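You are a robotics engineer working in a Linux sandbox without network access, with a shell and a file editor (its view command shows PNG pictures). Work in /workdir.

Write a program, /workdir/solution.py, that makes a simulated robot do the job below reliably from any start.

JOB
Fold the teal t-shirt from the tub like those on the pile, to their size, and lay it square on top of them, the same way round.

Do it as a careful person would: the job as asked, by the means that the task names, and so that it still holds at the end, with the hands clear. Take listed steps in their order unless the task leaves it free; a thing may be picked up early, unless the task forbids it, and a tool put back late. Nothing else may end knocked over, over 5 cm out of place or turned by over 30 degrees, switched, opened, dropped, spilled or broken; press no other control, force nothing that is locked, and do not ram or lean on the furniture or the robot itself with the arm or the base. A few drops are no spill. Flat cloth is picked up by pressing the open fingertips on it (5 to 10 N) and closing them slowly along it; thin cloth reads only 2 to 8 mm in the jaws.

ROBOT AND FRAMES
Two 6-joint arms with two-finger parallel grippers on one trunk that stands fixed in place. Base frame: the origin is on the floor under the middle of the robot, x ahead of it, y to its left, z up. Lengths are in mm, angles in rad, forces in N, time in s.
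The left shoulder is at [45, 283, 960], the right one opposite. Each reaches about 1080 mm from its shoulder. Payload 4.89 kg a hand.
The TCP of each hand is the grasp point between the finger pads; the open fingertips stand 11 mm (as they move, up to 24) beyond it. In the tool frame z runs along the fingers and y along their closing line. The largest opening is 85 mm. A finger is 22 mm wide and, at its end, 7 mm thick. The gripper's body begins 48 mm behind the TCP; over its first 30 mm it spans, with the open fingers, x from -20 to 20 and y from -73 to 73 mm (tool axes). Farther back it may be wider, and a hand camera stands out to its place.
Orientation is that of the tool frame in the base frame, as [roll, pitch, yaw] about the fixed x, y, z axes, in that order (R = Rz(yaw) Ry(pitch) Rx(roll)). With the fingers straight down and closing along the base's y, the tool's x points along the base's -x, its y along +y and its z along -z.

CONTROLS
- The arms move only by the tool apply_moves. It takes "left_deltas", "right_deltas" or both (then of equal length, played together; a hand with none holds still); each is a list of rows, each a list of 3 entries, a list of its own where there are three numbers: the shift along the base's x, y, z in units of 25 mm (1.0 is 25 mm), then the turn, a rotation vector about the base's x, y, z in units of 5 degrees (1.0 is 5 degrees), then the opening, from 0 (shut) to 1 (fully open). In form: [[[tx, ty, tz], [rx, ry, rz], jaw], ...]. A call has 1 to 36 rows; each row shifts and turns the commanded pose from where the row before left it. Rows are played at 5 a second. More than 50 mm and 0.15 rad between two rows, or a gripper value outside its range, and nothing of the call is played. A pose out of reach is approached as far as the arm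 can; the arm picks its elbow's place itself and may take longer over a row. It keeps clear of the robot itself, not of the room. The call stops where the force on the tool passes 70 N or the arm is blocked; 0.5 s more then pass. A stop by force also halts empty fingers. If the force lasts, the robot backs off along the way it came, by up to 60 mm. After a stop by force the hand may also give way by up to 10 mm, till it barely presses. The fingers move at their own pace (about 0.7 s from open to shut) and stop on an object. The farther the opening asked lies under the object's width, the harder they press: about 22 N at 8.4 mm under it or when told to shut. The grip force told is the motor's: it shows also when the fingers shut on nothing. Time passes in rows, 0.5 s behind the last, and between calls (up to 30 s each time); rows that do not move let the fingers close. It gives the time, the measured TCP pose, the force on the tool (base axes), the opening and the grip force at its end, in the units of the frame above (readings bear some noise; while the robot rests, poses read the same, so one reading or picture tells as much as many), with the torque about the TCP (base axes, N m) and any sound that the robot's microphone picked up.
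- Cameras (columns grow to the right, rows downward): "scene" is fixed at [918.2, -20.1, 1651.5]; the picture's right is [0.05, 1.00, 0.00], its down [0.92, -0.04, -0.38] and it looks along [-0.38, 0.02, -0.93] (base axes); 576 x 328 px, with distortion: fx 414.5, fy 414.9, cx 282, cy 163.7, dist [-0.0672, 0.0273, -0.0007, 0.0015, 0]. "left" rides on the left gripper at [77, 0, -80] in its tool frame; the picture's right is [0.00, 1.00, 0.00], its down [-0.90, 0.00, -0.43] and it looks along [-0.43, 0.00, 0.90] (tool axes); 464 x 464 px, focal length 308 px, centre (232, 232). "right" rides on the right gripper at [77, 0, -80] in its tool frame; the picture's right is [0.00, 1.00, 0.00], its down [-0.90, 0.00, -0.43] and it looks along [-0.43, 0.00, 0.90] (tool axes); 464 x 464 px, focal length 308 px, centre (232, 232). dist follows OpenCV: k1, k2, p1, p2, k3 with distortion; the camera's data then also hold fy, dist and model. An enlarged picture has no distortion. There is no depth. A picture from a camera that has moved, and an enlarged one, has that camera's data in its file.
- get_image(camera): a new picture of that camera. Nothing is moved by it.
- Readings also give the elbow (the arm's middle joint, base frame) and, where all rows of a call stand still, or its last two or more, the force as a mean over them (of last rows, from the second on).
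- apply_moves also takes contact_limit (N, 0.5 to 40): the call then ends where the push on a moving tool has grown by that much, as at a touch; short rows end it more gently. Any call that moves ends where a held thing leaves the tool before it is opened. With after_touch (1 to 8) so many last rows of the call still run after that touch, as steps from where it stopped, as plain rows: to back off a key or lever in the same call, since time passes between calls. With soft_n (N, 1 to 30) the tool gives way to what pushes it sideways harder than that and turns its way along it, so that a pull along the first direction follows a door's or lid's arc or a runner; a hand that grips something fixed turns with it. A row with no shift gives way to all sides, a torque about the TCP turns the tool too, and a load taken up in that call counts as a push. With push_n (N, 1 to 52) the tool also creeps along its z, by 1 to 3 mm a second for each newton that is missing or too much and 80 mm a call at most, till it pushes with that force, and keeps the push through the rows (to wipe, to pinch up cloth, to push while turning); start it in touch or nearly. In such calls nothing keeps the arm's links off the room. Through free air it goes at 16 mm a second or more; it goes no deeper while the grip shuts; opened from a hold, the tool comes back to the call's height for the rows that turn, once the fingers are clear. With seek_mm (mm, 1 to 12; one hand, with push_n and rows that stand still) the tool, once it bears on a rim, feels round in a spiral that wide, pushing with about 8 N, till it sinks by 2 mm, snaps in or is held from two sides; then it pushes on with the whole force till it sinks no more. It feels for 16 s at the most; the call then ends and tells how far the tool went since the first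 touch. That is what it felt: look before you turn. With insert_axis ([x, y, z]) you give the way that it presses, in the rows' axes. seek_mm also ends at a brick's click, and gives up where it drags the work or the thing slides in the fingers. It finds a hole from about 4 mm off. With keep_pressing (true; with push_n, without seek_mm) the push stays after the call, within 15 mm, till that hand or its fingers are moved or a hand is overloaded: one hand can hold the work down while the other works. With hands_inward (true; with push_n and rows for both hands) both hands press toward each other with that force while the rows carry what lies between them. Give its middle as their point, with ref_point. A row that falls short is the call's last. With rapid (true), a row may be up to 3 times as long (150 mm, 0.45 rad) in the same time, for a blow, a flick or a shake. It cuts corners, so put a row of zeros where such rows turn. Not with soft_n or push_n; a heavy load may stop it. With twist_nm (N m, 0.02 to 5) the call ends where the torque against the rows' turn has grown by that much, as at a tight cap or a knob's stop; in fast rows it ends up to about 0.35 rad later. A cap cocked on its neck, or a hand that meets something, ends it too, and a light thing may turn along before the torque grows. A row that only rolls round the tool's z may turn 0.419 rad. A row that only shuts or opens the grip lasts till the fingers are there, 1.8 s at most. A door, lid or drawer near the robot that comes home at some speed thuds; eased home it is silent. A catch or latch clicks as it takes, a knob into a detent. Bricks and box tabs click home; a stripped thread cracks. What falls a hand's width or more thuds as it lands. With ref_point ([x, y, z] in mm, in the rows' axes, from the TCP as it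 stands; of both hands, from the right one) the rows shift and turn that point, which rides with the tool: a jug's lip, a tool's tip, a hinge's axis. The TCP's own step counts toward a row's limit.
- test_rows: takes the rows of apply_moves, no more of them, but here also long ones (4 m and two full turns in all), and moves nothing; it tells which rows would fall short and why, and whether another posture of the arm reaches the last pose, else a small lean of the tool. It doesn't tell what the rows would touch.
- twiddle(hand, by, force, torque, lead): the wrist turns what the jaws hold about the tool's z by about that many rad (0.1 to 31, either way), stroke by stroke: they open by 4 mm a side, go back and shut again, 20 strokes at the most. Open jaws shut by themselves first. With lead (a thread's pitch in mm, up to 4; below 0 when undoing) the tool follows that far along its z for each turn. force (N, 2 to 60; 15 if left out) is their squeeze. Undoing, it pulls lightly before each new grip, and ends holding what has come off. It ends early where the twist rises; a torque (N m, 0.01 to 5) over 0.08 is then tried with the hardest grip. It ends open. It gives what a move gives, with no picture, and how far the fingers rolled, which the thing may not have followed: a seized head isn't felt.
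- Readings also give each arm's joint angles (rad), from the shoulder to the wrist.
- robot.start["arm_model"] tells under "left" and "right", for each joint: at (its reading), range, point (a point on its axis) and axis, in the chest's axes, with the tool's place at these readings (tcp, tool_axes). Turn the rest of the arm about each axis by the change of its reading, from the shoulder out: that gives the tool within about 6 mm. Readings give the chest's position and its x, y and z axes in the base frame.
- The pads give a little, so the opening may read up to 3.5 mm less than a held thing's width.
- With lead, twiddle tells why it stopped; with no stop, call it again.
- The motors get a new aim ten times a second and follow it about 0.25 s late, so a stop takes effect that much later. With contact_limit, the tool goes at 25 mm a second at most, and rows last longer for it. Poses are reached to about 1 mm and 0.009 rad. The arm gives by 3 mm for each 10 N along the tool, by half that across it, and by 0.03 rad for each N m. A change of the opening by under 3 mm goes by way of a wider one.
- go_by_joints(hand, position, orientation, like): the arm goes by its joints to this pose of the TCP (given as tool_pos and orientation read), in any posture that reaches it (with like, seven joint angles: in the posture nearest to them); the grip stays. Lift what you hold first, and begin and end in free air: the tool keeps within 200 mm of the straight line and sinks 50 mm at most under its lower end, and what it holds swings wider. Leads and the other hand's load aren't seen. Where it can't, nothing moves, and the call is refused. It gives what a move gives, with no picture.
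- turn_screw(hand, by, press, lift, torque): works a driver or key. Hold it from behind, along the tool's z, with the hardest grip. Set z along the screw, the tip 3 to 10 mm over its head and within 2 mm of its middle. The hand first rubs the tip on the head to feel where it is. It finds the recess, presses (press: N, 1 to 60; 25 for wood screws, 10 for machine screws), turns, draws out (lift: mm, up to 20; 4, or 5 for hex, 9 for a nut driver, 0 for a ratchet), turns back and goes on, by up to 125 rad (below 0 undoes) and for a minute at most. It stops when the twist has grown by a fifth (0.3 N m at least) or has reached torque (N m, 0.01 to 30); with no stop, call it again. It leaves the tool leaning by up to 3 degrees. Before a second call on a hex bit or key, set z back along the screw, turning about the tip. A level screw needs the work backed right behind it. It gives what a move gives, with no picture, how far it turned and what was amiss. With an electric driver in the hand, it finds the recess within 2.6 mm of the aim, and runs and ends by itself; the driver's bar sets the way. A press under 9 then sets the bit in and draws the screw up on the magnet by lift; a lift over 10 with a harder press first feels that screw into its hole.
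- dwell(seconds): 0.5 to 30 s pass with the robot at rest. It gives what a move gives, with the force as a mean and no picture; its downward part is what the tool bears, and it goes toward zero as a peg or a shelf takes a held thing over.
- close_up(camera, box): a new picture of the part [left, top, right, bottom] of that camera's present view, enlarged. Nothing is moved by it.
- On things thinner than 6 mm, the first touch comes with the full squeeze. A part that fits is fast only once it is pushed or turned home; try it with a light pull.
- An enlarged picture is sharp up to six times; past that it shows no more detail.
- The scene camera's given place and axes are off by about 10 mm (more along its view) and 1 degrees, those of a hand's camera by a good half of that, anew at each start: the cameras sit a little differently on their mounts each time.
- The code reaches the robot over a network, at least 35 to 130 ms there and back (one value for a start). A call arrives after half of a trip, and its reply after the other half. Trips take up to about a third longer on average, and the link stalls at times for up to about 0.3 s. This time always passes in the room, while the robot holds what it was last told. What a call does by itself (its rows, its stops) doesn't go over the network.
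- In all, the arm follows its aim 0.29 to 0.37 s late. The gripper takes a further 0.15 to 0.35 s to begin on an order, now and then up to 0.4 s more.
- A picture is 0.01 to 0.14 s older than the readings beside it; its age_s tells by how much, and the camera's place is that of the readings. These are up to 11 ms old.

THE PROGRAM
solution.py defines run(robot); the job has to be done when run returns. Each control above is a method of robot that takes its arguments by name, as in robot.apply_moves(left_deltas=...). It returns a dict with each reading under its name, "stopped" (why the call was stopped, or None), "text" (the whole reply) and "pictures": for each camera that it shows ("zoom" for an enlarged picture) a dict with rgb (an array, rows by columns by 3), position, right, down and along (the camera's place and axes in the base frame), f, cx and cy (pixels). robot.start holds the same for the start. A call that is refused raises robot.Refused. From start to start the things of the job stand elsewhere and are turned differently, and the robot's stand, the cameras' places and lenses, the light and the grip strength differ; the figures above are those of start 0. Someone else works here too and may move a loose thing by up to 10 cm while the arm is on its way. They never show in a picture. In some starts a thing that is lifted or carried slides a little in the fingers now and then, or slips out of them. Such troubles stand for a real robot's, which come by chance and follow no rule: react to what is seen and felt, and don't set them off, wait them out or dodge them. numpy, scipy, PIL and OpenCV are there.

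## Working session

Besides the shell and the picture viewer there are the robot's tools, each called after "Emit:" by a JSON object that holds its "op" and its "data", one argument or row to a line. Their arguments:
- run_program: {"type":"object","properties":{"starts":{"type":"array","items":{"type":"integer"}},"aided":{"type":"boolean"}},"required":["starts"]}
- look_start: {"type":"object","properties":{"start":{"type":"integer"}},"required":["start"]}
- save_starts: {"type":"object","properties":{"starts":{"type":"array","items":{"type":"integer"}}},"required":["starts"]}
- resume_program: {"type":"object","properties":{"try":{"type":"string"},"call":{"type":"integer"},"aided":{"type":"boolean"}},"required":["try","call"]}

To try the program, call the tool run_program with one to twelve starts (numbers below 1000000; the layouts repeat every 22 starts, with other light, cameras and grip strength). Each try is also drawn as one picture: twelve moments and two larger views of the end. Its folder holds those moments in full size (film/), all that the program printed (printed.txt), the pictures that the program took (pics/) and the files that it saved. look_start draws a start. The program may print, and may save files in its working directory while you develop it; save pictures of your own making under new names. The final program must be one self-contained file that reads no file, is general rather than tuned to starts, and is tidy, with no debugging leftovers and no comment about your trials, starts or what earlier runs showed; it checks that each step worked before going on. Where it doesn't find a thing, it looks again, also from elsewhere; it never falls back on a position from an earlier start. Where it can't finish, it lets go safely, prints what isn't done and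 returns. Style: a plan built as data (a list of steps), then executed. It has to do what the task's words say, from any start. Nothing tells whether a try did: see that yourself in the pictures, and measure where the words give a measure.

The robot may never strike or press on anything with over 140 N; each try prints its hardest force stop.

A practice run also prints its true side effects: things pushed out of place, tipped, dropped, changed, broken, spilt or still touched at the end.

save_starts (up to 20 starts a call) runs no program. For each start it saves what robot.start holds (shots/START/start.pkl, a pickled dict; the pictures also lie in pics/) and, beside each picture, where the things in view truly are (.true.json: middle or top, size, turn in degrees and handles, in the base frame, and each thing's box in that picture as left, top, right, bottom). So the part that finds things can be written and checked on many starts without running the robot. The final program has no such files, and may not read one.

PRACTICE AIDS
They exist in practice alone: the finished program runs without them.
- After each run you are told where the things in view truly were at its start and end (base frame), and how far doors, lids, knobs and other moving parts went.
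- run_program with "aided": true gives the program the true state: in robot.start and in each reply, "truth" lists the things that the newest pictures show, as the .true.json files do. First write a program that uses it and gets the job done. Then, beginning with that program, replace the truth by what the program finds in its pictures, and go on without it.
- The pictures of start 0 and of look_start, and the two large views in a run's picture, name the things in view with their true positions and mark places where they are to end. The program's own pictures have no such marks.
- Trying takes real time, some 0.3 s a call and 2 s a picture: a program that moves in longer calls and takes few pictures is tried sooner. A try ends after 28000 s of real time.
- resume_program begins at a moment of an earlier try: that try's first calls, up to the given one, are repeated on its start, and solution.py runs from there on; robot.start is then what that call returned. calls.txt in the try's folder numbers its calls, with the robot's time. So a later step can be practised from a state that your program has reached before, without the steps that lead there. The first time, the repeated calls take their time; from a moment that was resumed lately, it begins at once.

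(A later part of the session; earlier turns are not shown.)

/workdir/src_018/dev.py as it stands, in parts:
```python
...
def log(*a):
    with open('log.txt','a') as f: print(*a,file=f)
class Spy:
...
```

```bash
cd /workdir; sed -i "s/with open('log.txt','a') as f: print(\*a,file=f)/with open('log.txt','a') as f: f.write(' '.join(map(str,a))+'\\\\n')/" src/dev.py; head -7 src/dev.py; ./mk.sh a_arms.py b_sight.py c_table.py d_cloth.py e_job.py f_plan.py dev.py x_main.py; time python3 dry.py 0 7 19 107 109 119
```

```text
# ---------------------------------------------------------------- development only
import time, pickle, traceback
T0=time.time()
def log(*a):
    with open('log.txt','a') as f: f.write(' '.join(map(str,a))+'\n')
class Spy:
0 call 12 feel the table ['feel_table', 'carry_out', 'carry_out'] {('left', 'low')} [535. 380. 751.] [ 430. -355. 1105.]
0 PRINT The shirt lies folded on the pile.
0 t 261.2 pics 25 cpu 3
7 call 12 feel the table ['feel_table', 'carry_out', 'carry_out'] {('left', 'low')} [625. 630. 751.] [ 430. -105. 1102.]
7 PRINT The shirt lies folded on the pile.
7 t 263.5 pics 25 cpu 4
19 call 12 feel the table ['feel_table', 'carry_out', 'carry_out'] {('left', 'low')} [535. 180. 751.] [ 430. -555. 1106.]
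19 call 62 fold the shirt ['pinch', 'work_cloth', 'fold_in_half'] {('gap', 15)} [ 459. -218.  819.] [ 632. -202.  819.]
19 PRINT The shirt lies folded on the pile.
19 t 269.7 pics 25 cpu 4
7 call 12 feel the table ['feel_table', 'carry_out', 'carry_out'] {('left', 'low')} [625. 630. 751.] [ 430. -105. 1102.]
7 call 46 side True True ['spread', 'lay_by_a_side'] {('table', 5)} [840. 650. 776.] [832. 294. 769.]
7 call 47 side True True ['let_go', 'spread', 'lay_by_a_side'] {('table', 5)} [840. 650. 892.] [831. 293. 884.]
107 PRINT The shirt lies folded on the pile.
107 t 264.9 pics 25 cpu 4
9 call 12 feel the table ['feel_table', 'carry_out', 'carry_out'] {('left', 'low')} [625. 545. 751.] [ 430. -205. 1107.]
109 PRINT The shirt lies folded on the pile.
109 t 260.1 pics 25 cpu 3
19 call 12 feel the table ['feel_table', 'carry_out', 'carry_out'] {('left', 'low')} [535. 180. 751.] [ 430. -555. 1106.]
119 PRINT The shirt lies folded on the pile.
119 t 267.3 pics 25 cpu 4
real	0m22.334s
user	0m24.940s
sys	0m0.420s
```

```bash
cd /workdir; awk '/^START 7/{n++} n==1' log.txt | awk '/^START 19/{exit} {print}' | sed -n '/STAGE lay the shirt flat/,$p' | cut -c1-330; echo; awk '/^START 19/{n++} n==1' log.txt | sed -n '/STAGE fold the shirt in half/,/STAGE bring/p' | head -12| cut -c1-330
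```

```text
STAGE lay the shirt flat t 103.3
#53 t=106.0 real=5 n=10 l=[577,433,1272] F=[0,0,0] w=85.0 r=[430,-105,1102] F=[0,0,0] w=34.0  
#54 pic left
BODY fill 1.00 [428,451] way -6.0 365x339 A 132 blunt [2, 4] stray [1, 1] slv [81, 72] print 0
STAGE side True False
plan 0.0s strain [0.0]
    r [425,291,740,39,0,0]
    l [740,193,740,-74,0,0]
#55 t=108.3 real=5 n=8 l=[740,193,819] F=[0,0,0] w=42.5 r=[423,290,819] F=[0,0,0] w=42.5  
#56 t=109.6 real=5 n=3 l=[740,193,773] F=[0,0,0] w=42.5 r=[425,291,773] F=[0,0,0] w=42.5  
#57 t=113.5 real=5 n=7 push_n l=[740,193,767] F=[0,0,0] w=4 r=[425,291,767] F=[0,0,0] w=4  
#58 t=118.2 real=5 n=20 l=[359,604,1238] F=[0,0,0] w=4 r=[331,282,1238] F=[0,0,0] w=4  
#59 t=119.5 real=5 n=10 contact_limit l=[362,633,1238] F=[0,0,0] w=4 r=[329,253,1238] F=[0,0,0] w=4  
#60 t=123.8 real=5 n=18 l=[866,572,777] F=[0,0,0] w=4 r=[806,222,774] F=[0,0,0] w=4  
#61 t=125.7 real=5 n=6 l=[866,572,893] F=[0,0,0] w=34.0 r=[806,221,890] F=[0,0,0] w=34.0  
#62 t=128.0 real=5 n=8 l=[577,433,1272] F=[0,0,0] w=85.0 r=[430,-105,1102] F=[0,0,0] w=34.0  
#63 pic left
BODY fill 1.01 [641,234] way 93.0 473x339 A 165 blunt [7, 10] stray [1, 1] slv [84, 70] print 0
STAGE fold the far side in t 128.0
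plan 0.1s strain [0.0, 0.0, 0.0, 0.0, 0.0]
    r [803,261,740,9,37,6] [786,260,766,-19,21,14] [761,258,774,-30,15,12] [738,256,766,-34,22,6] [720,255,758,-34,32,4]
    l [846,593,740,184,-2,0] [803,590,807,186,-3,-2] [738,585,829,188,3,-2] [679,581,807,191,18,0] [630,577,758,194,30,2]
#64 t=131.7 real=6 n=15 l=[846,593,819] F=[0,0,0] w=42.5 r=[788,259,814] F=[0,0,0] w=42.5  
#65 t=133.0 real=6 n=3 l=[847,593,773] F=[0,0,0] w=42.5 r=[783,258,766] F=[0,0,0] w=42.5  
#66 t=136.9 real=6 n=7 push_n l=[847,593,767] F=[0,0,0] w=4 r=[783,258,760] F=[0,0,0] w=4  
#67 t=140.2 real=6 n=13 l=[618,577,779] F=[0,0,0] w=4 r=[707,253,778] F=[0,0,0] w=4  
#68 t=142.1 real=6 n=6 l=[588,575,895] F=[0,0,0] w=34.0 r=[677,251,894] F=[0,0,0] w=34.0  
#69 t=145.8 real=6 n=15 l=[656,466,1214] F=[0,0,0] w=85.0 r=[430,-105,1102] F=[0,0,0] w=34.0  
#70 pic left
BODY fill 0.91 [610,232] way 94.0 470x276 A 129 blunt [3, 2] stray [1, 1] slv [41, -6] print 0
STAGE fold the near side in t 145.8
plan 0.1s strain [0.0, 0.0, 0.0, 0.0, 0.0]
    r [483,234,740,50,7,8] [500,236,766,50,8,4] [525,238,774,51,1,1] [548,240,766,51,-13,2] [567,242,758,49,-21,3]
    l [420,580,740,-24,11,-5] [450,583,787,-25,9,-2] [495,587,802,-26,-1,0] [537,590,787,-28,-14,-1] [571,593,758,-29,-26,-2]
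#71 t=147.9 real=6 n=7 l=[415,582,818] F=[0,0,0] w=42.5 r=[481,231,819] F=[0,0,0] w=42.5  
#72 t=149.2 real=6 n=3 l=[413,583,772] F=[0,0,0] w=42.5 r=[479,230,772] F=[0,0,0] w=42.5  
#73 t=153.1 real=6 n=7 push_n l=[413,583,766] F=[0,0,0] w=4 r=[479,230,766] F=[0,0,0] w=4  
#74 t=155.6 real=6 n=9 l=[582,594,780] F=[0,0,0] w=4 r=[575,240,780] F=[0,0,0] w=4  
#75 t=157.7 real=6 n=7 l=[612,596,895] F=[0,0,0] w=34.0 r=[602,242,897] F=[0,0,0] w=34.0  
#76 t=159.8 real=6 n=7 l=[656,466,1214] F=[0,0,0] w=85.0 r=[430,-105,1102] F=[0,0,0] w=34.0  
#77 pic left
BODY fill 0.73 [643,235] way 94.8 470x214 A 97 blunt [4, 1] stray [1, 1] slv [-2, -1] print 0
BOX [623,464] way 94.6 460x210 out 10 extent [470. 214.]
STAGE fold the shirt in half t 159.8
plan 0.3s strain [0.0, 0.0, 0.0, 0.0, 0.0, 0.0]
    l [724,257,740,2,-10,0] [747,-24,770,3,-7,15] [740,58,868,3,-7,8] [730,181,909,4,-6,-1] [721,294,868,7,-2,-16] [713,387,766,8,-2,-29]
    r [558,244,740,4,5,0] [581,-37,770,5,4,22] [574,45,868,7,5,12] [564,168,909,6,8,5] [555,281,868,6,13,-5] [547,373,766,3,22,-2]
#78 t=162.1 real=6 n=8 l=[728,257,819] F=[0,0,0] w=42.5 r=[556,244,819] F=[0,0,0] w=42.5  
#79 t=163.4 real=6 n=3 l=[729,257,773] F=[0,0,0] w=42.5 r=[555,244,773] F=[0,0,0] w=42.5  
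#80 t=167.3 real=6 n=7 push_n l=[729,257,767] F=[0,0,0] w=4 r=[555,244,767] F=[0,0,0] w=4  
#81 t=172.8 real=6 n=24 l=[714,399,787] F=[0,0,0] w=4 r=[538,374,788] F=[0,0,0] w=4  
#82 t=174.9 real=6 n=7 l=[711,429,903] F=[0,0,0] w=34.0 r=[534,400,903] F=[0,0,0] w=34.0  
#83 t=177.2 real=6 n=8 l=[674,290,1112] F=[0,0,0] w=85.0 r=[430,-105,1102] F=[0,0,0] w=34.0  
#84 pic left
BOX [642,296] way 94.4 239x209 out 1 extent [242. 212.]
STAGE bring the pile within reach t 177.2
#85 t=180.1 real=6 n=11 l=[500,1092,1129] F=[0,0,0] w=85.0 r=[430,-105,1102] F=[0,0,0] w=34.0  
#86 pic left
BOX [521,1129] way 7.8 230x206 out 1 extent [232. 207.]
PILE [521,1129] way 7.8 230x206 []
#87 t=182.0 real=6 n=6 l=[499,1273,842] F=[0,0,0] w=85.0  
#88 t=183.9 real=6 n=6 contact_limit l=[501,1274,757] F=[0,0,0] w=85.0  
#89 t=190.0 real=6 n=27 contact_limit l=[513,670,756] F=[0,0,0] w=85.0  
#90 t=191.9 real=6 n=6 l=[520,701,906] F=[0,0,0] w=85.0  
#91 t=193.8 real=6 n=6 l=[527,572,1113] F=[0,0,0] w=85.0 r=[430,-105,1102] F=[0,0,0] w=34.0  
#92 pic left
BOX [494,564] way -12.1 230x205 out 1 extent [232. 206.]
PILE [494,564] way -12.1 230x205 []
STAGE lay the shirt on the pile t 193.8
#93 t=195.7 real=6 n=6 l=[679,293,1112] F=[0,0,0] w=85.0 r=[430,-105,1102] F=[0,0,0] w=34.0  
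#94 pic left
BOX [647,298] way 94.4 239x209 out 1 extent [242. 212.]
plan 0.2s strain [0.0, 0.0, 0.0, 0.0, 0.0, 0.0, 0.0]
    r [577,184,740,5,9,1] [577,184,942,4,9,7] [585,310,1044,39,10,16] [617,457,1034,75,20,43] [511,479,907,76,17,26] [411,501,824,77,7,22] [377,508,801,75,0,22]
    l [734,196,740,7,-8,-1] [734,196,942,6,-7,-2] [703,414,1044,43,-3,-1] [650,611,1034,79,-3,-2] [544,633,907,80,13,-3] [444,655,824,79,28,-6] [410,662,801,78,31,-8]
#95 t=197.8 real=7 n=7 l=[737,196,819] F=[0,0,0] w=42.5 r=[573,183,819] F=[0,0,0] w=42.5  
#96 t=199.1 real=7 n=3 l=[738,196,773] F=[0,0,0] w=42.5 r=[572,183,773] F=[0,0,0] w=42.5  
#97 t=203.0 real=7 n=7 push_n l=[738,196,767] F=[0,0,0] w=4 r=[572,183,767] F=[0,0,0] w=4  
#98 t=210.3 real=7 n=33 l=[397,665,821] F=[0,0,0] w=4 r=[377,499,823] F=[0,0,0] w=4  
#99 t=212.4 real=7 n=7 l=[368,672,937] F=[0,0,0] w=34.0 r=[350,503,938] F=[0,0,0] w=34.0  
#100 t=214.9 real=7 n=9 l=[530,576,1125] F=[0,0,0] w=85.0 r=[430,-105,1102] F=[0,0,0] w=34.0  
#101 pic left
BOX [504,557] way -9.2 237x210 out 1 extent [240. 212.]
TOP local [12. -5.] turn 2.9 red 0 print 974 [] None
plan 0.2s strain [0.0, 0.0, 0.0, 0.0, 0.0, 0.0, 0.0]
    l [412,651,780,80,0,0] [412,651,940,81,0,2] [530,631,1042,79,1,2] [648,611,1032,81,0,1] [544,633,906,81,14,-3] [445,655,824,81,26,-7] [411,662,801,80,28,-7]
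    r [386,496,780,82,2,19] [386,496,940,80,9,22] [501,476,1042,78,17,33] [616,457,1032,75,19,43] [511,479,906,76,17,26] [412,500,824,78,7,22] [378,508,801,77,0,23]
#102 t=217.6 real=7 n=10 l=[412,651,859] F=[0,0,0] w=42.5 r=[385,487,857] F=[0,0,0] w=42.5  
#103 t=218.9 real=7 n=3 l=[412,651,813] F=[0,0,0] w=42.5 r=[384,485,811] F=[0,0,0] w=42.5  
#104 t=222.8 real=7 n=7 push_n l=[412,651,807] F=[0,0,0] w=4 r=[384,485,805] F=[0,0,0] w=4  
#105 t=228.7 real=7 n=26 l=[399,665,822] F=[0,0,0] w=4 r=[378,498,823] F=[0,0,0] w=4  
#106 t=230.8 real=7 n=7 l=[370,670,938] F=[0,0,0] w=34.0 r=[351,503,938] F=[0,0,0] w=34.0  
#107 t=233.3 real=7 n=9 l=[530,576,1125] F=[0,0,0] w=85.0 r=[430,-105,1102] F=[0,0,0] w=34.0  
#108 pic left
BOX [504,557] way -9.2 237x210 out 1 extent [240. 212.]
TOP local [12. -5.] turn 2.9 red 0 print 974 [] None
STAGE put the pile back t 233.3
#109 t=235.4 real=7 n=7 l=[464,423,841] F=[0,0,0] w=85.0  
#110 t=237.3 real=7 n=6 contact_limit l=[464,423,756] F=[0,0,0] w=85.0  
#111 t=243.2 real=7 n=26 contact_limit l=[536,1018,756] F=[0,0,0] w=85.0  
#112 t=245.1 real=7 n=6 l=[541,987,906] F=[0,0,0] w=85.0  
#113 t=246.8 real=7 n=5 l=[493,1086,1144] F=[0,0,0] w=85.0 r=[430,-105,1102] F=[0,0,0] w=34.0  
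#114 pic left
BOX [532,1127] way 10.8 238x211 out 2 extent [241. 213.]
TOP local [11. -3.] turn 3.0 red 0 print 976 [] None
PILE [532,1127] way 10.8 230x205 []
STAGE put the tub back t 246.8
#115 t=249.1 real=7 n=8 l=[856,692,1179] F=[0,0,0] w=85.0 r=[430,-105,1102] F=[0,0,0] w=34.0  
#116 pic left
BOX [993,748] way -90.0 244x158 out 2 extent [246. 158.]
#117 t=251.4 real=7 n=8 l=[916,702,845] F=[0,0,0] w=46.75000000000001  
#118 t=252.9 real=7 n=4 contact_limit l=[917,703,790] F=[0,0,0] w=46.75000000000001  
#119 t=254.0 real=7 n=2 l=[917,703,790] F=[0,0,0] w=4  
#120 t=258.7 real=7 n=20 l=[537,240,790] F=[0,0,0] w=4  
#121 t=260.4 real=7 n=5 l=[537,240,890] F=[0,0,0] w=34.0  
STAGE take the hands clear t 260.4
#122 t=263.5 real=7 n=12 l=[450,630,1114] F=[0,0,0] w=34.0 r=[430,-105,1102] F=[0,0,0] w=34.0  
PRINT The shirt lies folded on the pile.

STAGE fold the shirt in half t 166.9
plan 0.3s strain [0.0, 0.0, 0.0, 0.0, 0.0, 0.0]
    l [464,-218,740,-1,10,0] [470,-288,770,0,11,18] [463,-206,868,3,10,6] [452,-83,909,2,7,-5] [443,30,868,1,8,-19] [435,122,766,4,6,-32]
    r [629,-202,740,3,-5,0] [635,-272,770,4,-6,23] [629,-191,866,4,-5,14] [618,-69,907,4,-5,5] [609,43,866,6,-6,-9] [601,134,766,5,-7,-22]
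#79 t=169.2 real=10 n=8 l=[459,-218,819] F=[0,-1,1] w=42.5 r=[632,-202,819] F=[1,0,1] w=42.5  
#80 t=170.5 real=10 n=3 l=[458,-218,772] F=[0,-1,1] w=42.5 r=[632,-202,773] F=[1,0,1] w=42.5  
#81 t=174.4 real=10 n=7 push_n l=[458,-218,766] F=[0,-1,1] w=4 r=[632,-202,767] F=[1,0,1] w=4  
#82 t=179.1 real=10 n=20 l=[433,135,786] F=[0,-1,1] w=4 r=[604,143,788] F=[1,0,1] w=4  
#83 t=181.0 real=10 n=6 l=[430,165,902] F=[0,-1,1] w=34.0 r=[600,170,905] F=[1,0,1] w=34.0  
#84 t=183.7 real=10 n=10 l=[562,40,1115] F=[0,-1,1] w=85.0 r=[430,-555,1106] F=[1,0,1] w=34.0  
#85 pic left
BOX [525,34] way 94.8 240x210 out 1 extent [242. 212.]
```

Emit:
{"op": "run_program", "data": {
  "starts": [0,1,3,5,7,8,9,12,13,19,20,21],
  "aided": true
}}

```text
start 0: the program ran to its end; ended at 368 s after 134 calls; force stops 0; side effects: none; picture: runs/019_start0/film.png
truly, at the start (base frame, mm): teal t-shirt middle [806.0, 35.0, 777.0], its own corners (two of the hem, then the upper outer ends) [[820.0, -47.0, 742.0], [780.0, 31.0, 741.0], [896.0, 85.0, 741.0], [750.0, -40.0, 742.0]], the middle of its top edge [847.0, 134.0, 742.0], 16% lying open; washing tub middle [479.0, 142.0, 775.0], turned 24.0 degrees
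truly, at the end (base frame, mm): teal t-shirt middle [458.0, 857.0, 788.0], its own corners (two of the hem, then the upper outer ends) [[536.0, 958.0, 751.0], [547.0, 761.0, 785.0], [520.0, 767.0, 802.0], [514.0, 822.0, 803.0]], the middle of its top edge [590.0, 873.0, 772.0], 32% lying open; washing tub middle [480.0, 134.0, 775.0], turned 24.0 degrees

start 1: the program ran to its end; ended at 338 s after 125 calls; force stops 0; side effects: none; picture: runs/019_start1/film.png
truly, at the start (base frame, mm): teal t-shirt middle [772.0, 19.0, 777.0], its own corners (two of the hem, then the upper outer ends) [[745.0, -59.0, 742.0], [747.0, 28.0, 741.0], [875.0, 20.0, 741.0], [687.0, -21.0, 742.0]], the middle of its top edge [855.0, 87.0, 742.0], 16% lying open; washing tub middle [442.0, 89.0, 775.0], turned 10.0 degrees
truly, at the end (base frame, mm): washing tub middle [449.0, 74.0, 775.0], turned 11.0 degrees

start 3: the program ran to its end; ended at 264 s after 99 calls; force stops 0; side effects: ts tub was pushed out of place; picture: runs/019_start3/film.png
truly, at the start (base frame, mm): teal t-shirt middle [660.0, -15.0, 777.0], its own corners (two of the hem, then the upper outer ends) [[635.0, -94.0, 741.0], [635.0, -6.0, 741.0], [763.0, -12.0, 741.0], [575.0, -56.0, 742.0]], the middle of its top edge [741.0, 54.0, 742.0], 16% lying open; washing tub middle [415.0, 16.0, 775.0], turned 7.0 degrees
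truly, at the end (base frame, mm): teal t-shirt middle [632.0, 70.0, 749.0], its own corners (two of the hem, then the upper outer ends) [[551.0, 287.0, 752.0], [698.0, 318.0, 742.0], [455.0, 39.0, 747.0], [527.0, -87.0, 747.0]], the middle of its top edge [656.0, -155.0, 744.0], 48% lying open; washing tub middle [880.0, 393.0, 775.0], turned 91.0 degrees; blue straining cloth middle [841.0, 682.0, 755.0], its own corners [[810.0, 758.0, 741.0], [910.0, 725.0, 744.0], [916.0, 553.0, 741.0], [750.0, 708.0, 741.0]], 30% lying open

start 5: the program ran to its end; ended at 343 s after 124 calls; force stops 0; side effects: none; picture: runs/019_start5/film.png
truly, at the start (base frame, mm): teal t-shirt middle [775.0, 190.0, 777.0], its own corners (two of the hem, then the upper outer ends) [[735.0, 118.0, 742.0], [753.0, 204.0, 741.0], [877.0, 173.0, 741.0], [684.0, 167.0, 742.0]], the middle of its top edge [869.0, 242.0, 742.0], 16% lying open; washing tub middle [487.0, 320.0, 775.0], turned 17.0 degrees
truly, at the end (base frame, mm): teal t-shirt middle [516.0, 1009.0, 786.0], its own corners (two of the hem, then the upper outer ends) [[644.0, 1051.0, 747.0], [570.0, 853.0, 772.0], [532.0, 869.0, 792.0], [560.0, 973.0, 802.0]], the middle of its top edge [642.0, 1044.0, 783.0], 31% lying open; washing tub middle [491.0, 312.0, 775.0], turned 17.0 degrees

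start 7: the program ran to its end; ended at 261 s after 99 calls; force stops 0; side effects: ts tub was pushed out of place; picture: runs/019_start7/film.png
truly, at the start (base frame, mm): teal t-shirt middle [866.0, 281.0, 777.0], its own corners (two of the hem, then the upper outer ends) [[836.0, 204.0, 742.0], [842.0, 291.0, 741.0], [969.0, 276.0, 741.0], [779.0, 246.0, 742.0]], the middle of its top edge [952.0, 344.0, 742.0], 16% lying open; washing tub middle [527.0, 326.0, 775.0], turned -27.0 degrees
truly, at the end (base frame, mm): teal t-shirt middle [723.0, 503.0, 751.0], its own corners (two of the hem, then the upper outer ends) [[639.0, 399.0, 742.0], [751.0, 243.0, 744.0], [585.0, 467.0, 743.0], [831.0, 705.0, 758.0]], the middle of its top edge [695.0, 643.0, 746.0], 45% lying open; washing tub middle [1006.0, 742.0, 775.0], turned -90.0 degrees; blue straining cloth middle [991.0, 1033.0, 755.0], its own corners [[959.0, 1109.0, 741.0], [1060.0, 1076.0, 744.0], [1065.0, 903.0, 741.0], [899.0, 1058.0, 741.0]], 30% lying open

start 8: the program ran to its end; ended at 398 s after 134 calls; force stops 0; side effects: none; picture: runs/019_start8/film.png
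truly, at the start (base frame, mm): teal t-shirt middle [702.0, 300.0, 777.0], its own corners (two of the hem, then the upper outer ends) [[685.0, 219.0, 742.0], [677.0, 307.0, 741.0], [805.0, 313.0, 741.0], [622.0, 252.0, 742.0]], the middle of its top edge [777.0, 376.0, 743.0], 16% lying open; washing tub middle [412.0, 339.0, 775.0], turned -22.0 degrees
truly, at the end (base frame, mm):

start 9: the program ran to its end; ended at 260 s after 99 calls; force stops 0; side effects: ts tub was pushed out of place; picture: runs/019_start9/film.png
truly, at the start (base frame, mm): teal t-shirt middle [869.0, 190.0, 777.0], its own corners (two of the hem, then the upper outer ends) [[890.0, 110.0, 741.0], [843.0, 184.0, 741.0], [954.0, 248.0, 741.0], [819.0, 110.0, 742.0]], the middle of its top edge [901.0, 292.0, 742.0], 16% lying open; washing tub middle [590.0, 314.0, 775.0], turned 17.0 degrees
truly, at the end (base frame, mm): teal t-shirt middle [650.0, 363.0, 747.0], its own corners (two of the hem, then the upper outer ends) [[809.0, 627.0, 750.0], [581.0, 436.0, 742.0], [767.0, 89.0, 745.0], [449.0, 497.0, 746.0]], the middle of its top edge [525.0, 225.0, 742.0], 62% lying open; washing tub middle [1006.0, 646.0, 775.0], turned 90.0 degrees; blue straining cloth middle [991.0, 932.0, 755.0], its own corners [[960.0, 1008.0, 741.0], [1060.0, 975.0, 744.0], [1066.0, 803.0, 741.0], [900.0, 958.0, 741.0]], 30% lying open

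start 12: the program ran to its end; ended at 310 s after 111 calls; force stops 0; side effects: ts tub was pushed out of place; picture: runs/019_start12/film.png
truly, at the start (base frame, mm): teal t-shirt middle [703.0, 311.0, 777.0], its own corners (two of the hem, then the upper outer ends) [[693.0, 228.0, 741.0], [677.0, 314.0, 741.0], [803.0, 333.0, 741.0], [628.0, 254.0, 742.0]], the middle of its top edge [770.0, 394.0, 742.0], 16% lying open; washing tub middle [486.0, 401.0, 775.0], turned 0.0 degrees
truly, at the end (base frame, mm): teal t-shirt middle [627.0, 461.0, 747.0], its own corners (two of the hem, then the upper outer ends) [[437.0, 657.0, 742.0], [391.0, 323.0, 749.0], [701.0, 203.0, 758.0], [770.0, 685.0, 744.0]], the middle of its top edge [633.0, 463.0, 742.0], 69% lying open; washing tub middle [916.0, 745.0, 775.0], turned -90.0 degrees; blue straining cloth middle [891.0, 1032.0, 755.0], its own corners [[860.0, 1108.0, 741.0], [960.0, 1075.0, 744.0], [966.0, 903.0, 741.0], [800.0, 1058.0, 741.0]], 30% lying open

start 13: the program ran to its end; ended at 312 s after 116 calls; force stops 0; side effects: none; picture: runs/019_start13/film.png
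truly, at the start (base frame, mm): teal t-shirt middle [796.0, 66.0, 777.0], its own corners (two of the hem, then the upper outer ends) [[783.0, -16.0, 741.0], [770.0, 71.0, 741.0], [897.0, 84.0, 741.0], [719.0, 13.0, 742.0]], the middle of its top edge [866.0, 146.0, 742.0], 16% lying open; washing tub middle [574.0, 138.0, 775.0], turned 30.0 degrees
truly, at the end (base frame, mm): teal t-shirt middle [555.0, 856.0, 788.0], its own corners (two of the hem, then the upper outer ends) [[602.0, 973.0, 742.0], [630.0, 750.0, 773.0], [633.0, 746.0, 779.0], [600.0, 845.0, 790.0]], the middle of its top edge [685.0, 916.0, 770.0], 35% lying open; washing tub middle [576.0, 131.0, 775.0], turned 30.0 degrees

start 19: the program ran to its end; ended at 348 s after 126 calls; force stops 0; side effects: none; picture: runs/019_start19/film.png
truly, at the start (base frame, mm): teal t-shirt middle [737.0, -187.0, 777.0], its own corners (two of the hem, then the upper outer ends) [[734.0, -270.0, 741.0], [711.0, -185.0, 741.0], [835.0, -156.0, 741.0], [667.0, -250.0, 742.0]], the middle of its top edge [796.0, -98.0, 742.0], 16% lying open; washing tub middle [375.0, -73.0, 775.0], turned -36.0 degrees
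truly, at the end (base frame, mm): washing tub middle [387.0, -54.0, 775.0], turned -36.0 degrees

start 20: the program ran to its end; ended at 339 s after 125 calls; force stops 0; side effects: none; picture: runs/019_start20/film.png
truly, at the start (base frame, mm): teal t-shirt middle [784.0, -93.0, 777.0], its own corners (two of the hem, then the upper outer ends) [[779.0, -176.0, 741.0], [757.0, -90.0, 741.0], [882.0, -64.0, 741.0], [712.0, -154.0, 742.0]], the middle of its top edge [845.0, -5.0, 742.0], 16% lying open; washing tub middle [423.0, 6.0, 775.0], turned -19.0 degrees
truly, at the end (base frame, mm): teal t-shirt middle [441.0, 769.0, 788.0], its own corners (two of the hem, then the upper outer ends) [[490.0, 863.0, 750.0], [537.0, 665.0, 783.0], [505.0, 728.0, 789.0], [493.0, 779.0, 790.0]], the middle of its top edge [566.0, 794.0, 773.0], 34% lying open; washing tub middle [425.0, 17.0, 775.0], turned -19.0 degrees

start 21: the program ran to its end; ended at 308 s after 116 calls; force stops 0; side effects: none; picture: runs/019_start21/film.png
truly, at the start (base frame, mm): teal t-shirt middle [832.0, 106.0, 777.0], its own corners (two of the hem, then the upper outer ends) [[850.0, 25.0, 742.0], [806.0, 100.0, 741.0], [919.0, 160.0, 741.0], [780.0, 27.0, 742.0]], the middle of its top edge [867.0, 206.0, 742.0], 16% lying open; washing tub middle [575.0, 216.0, 775.0], turned -10.0 degrees
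truly, at the end (base frame, mm): washing tub middle [578.0, 223.0, 775.0], turned -10.0 degrees
```

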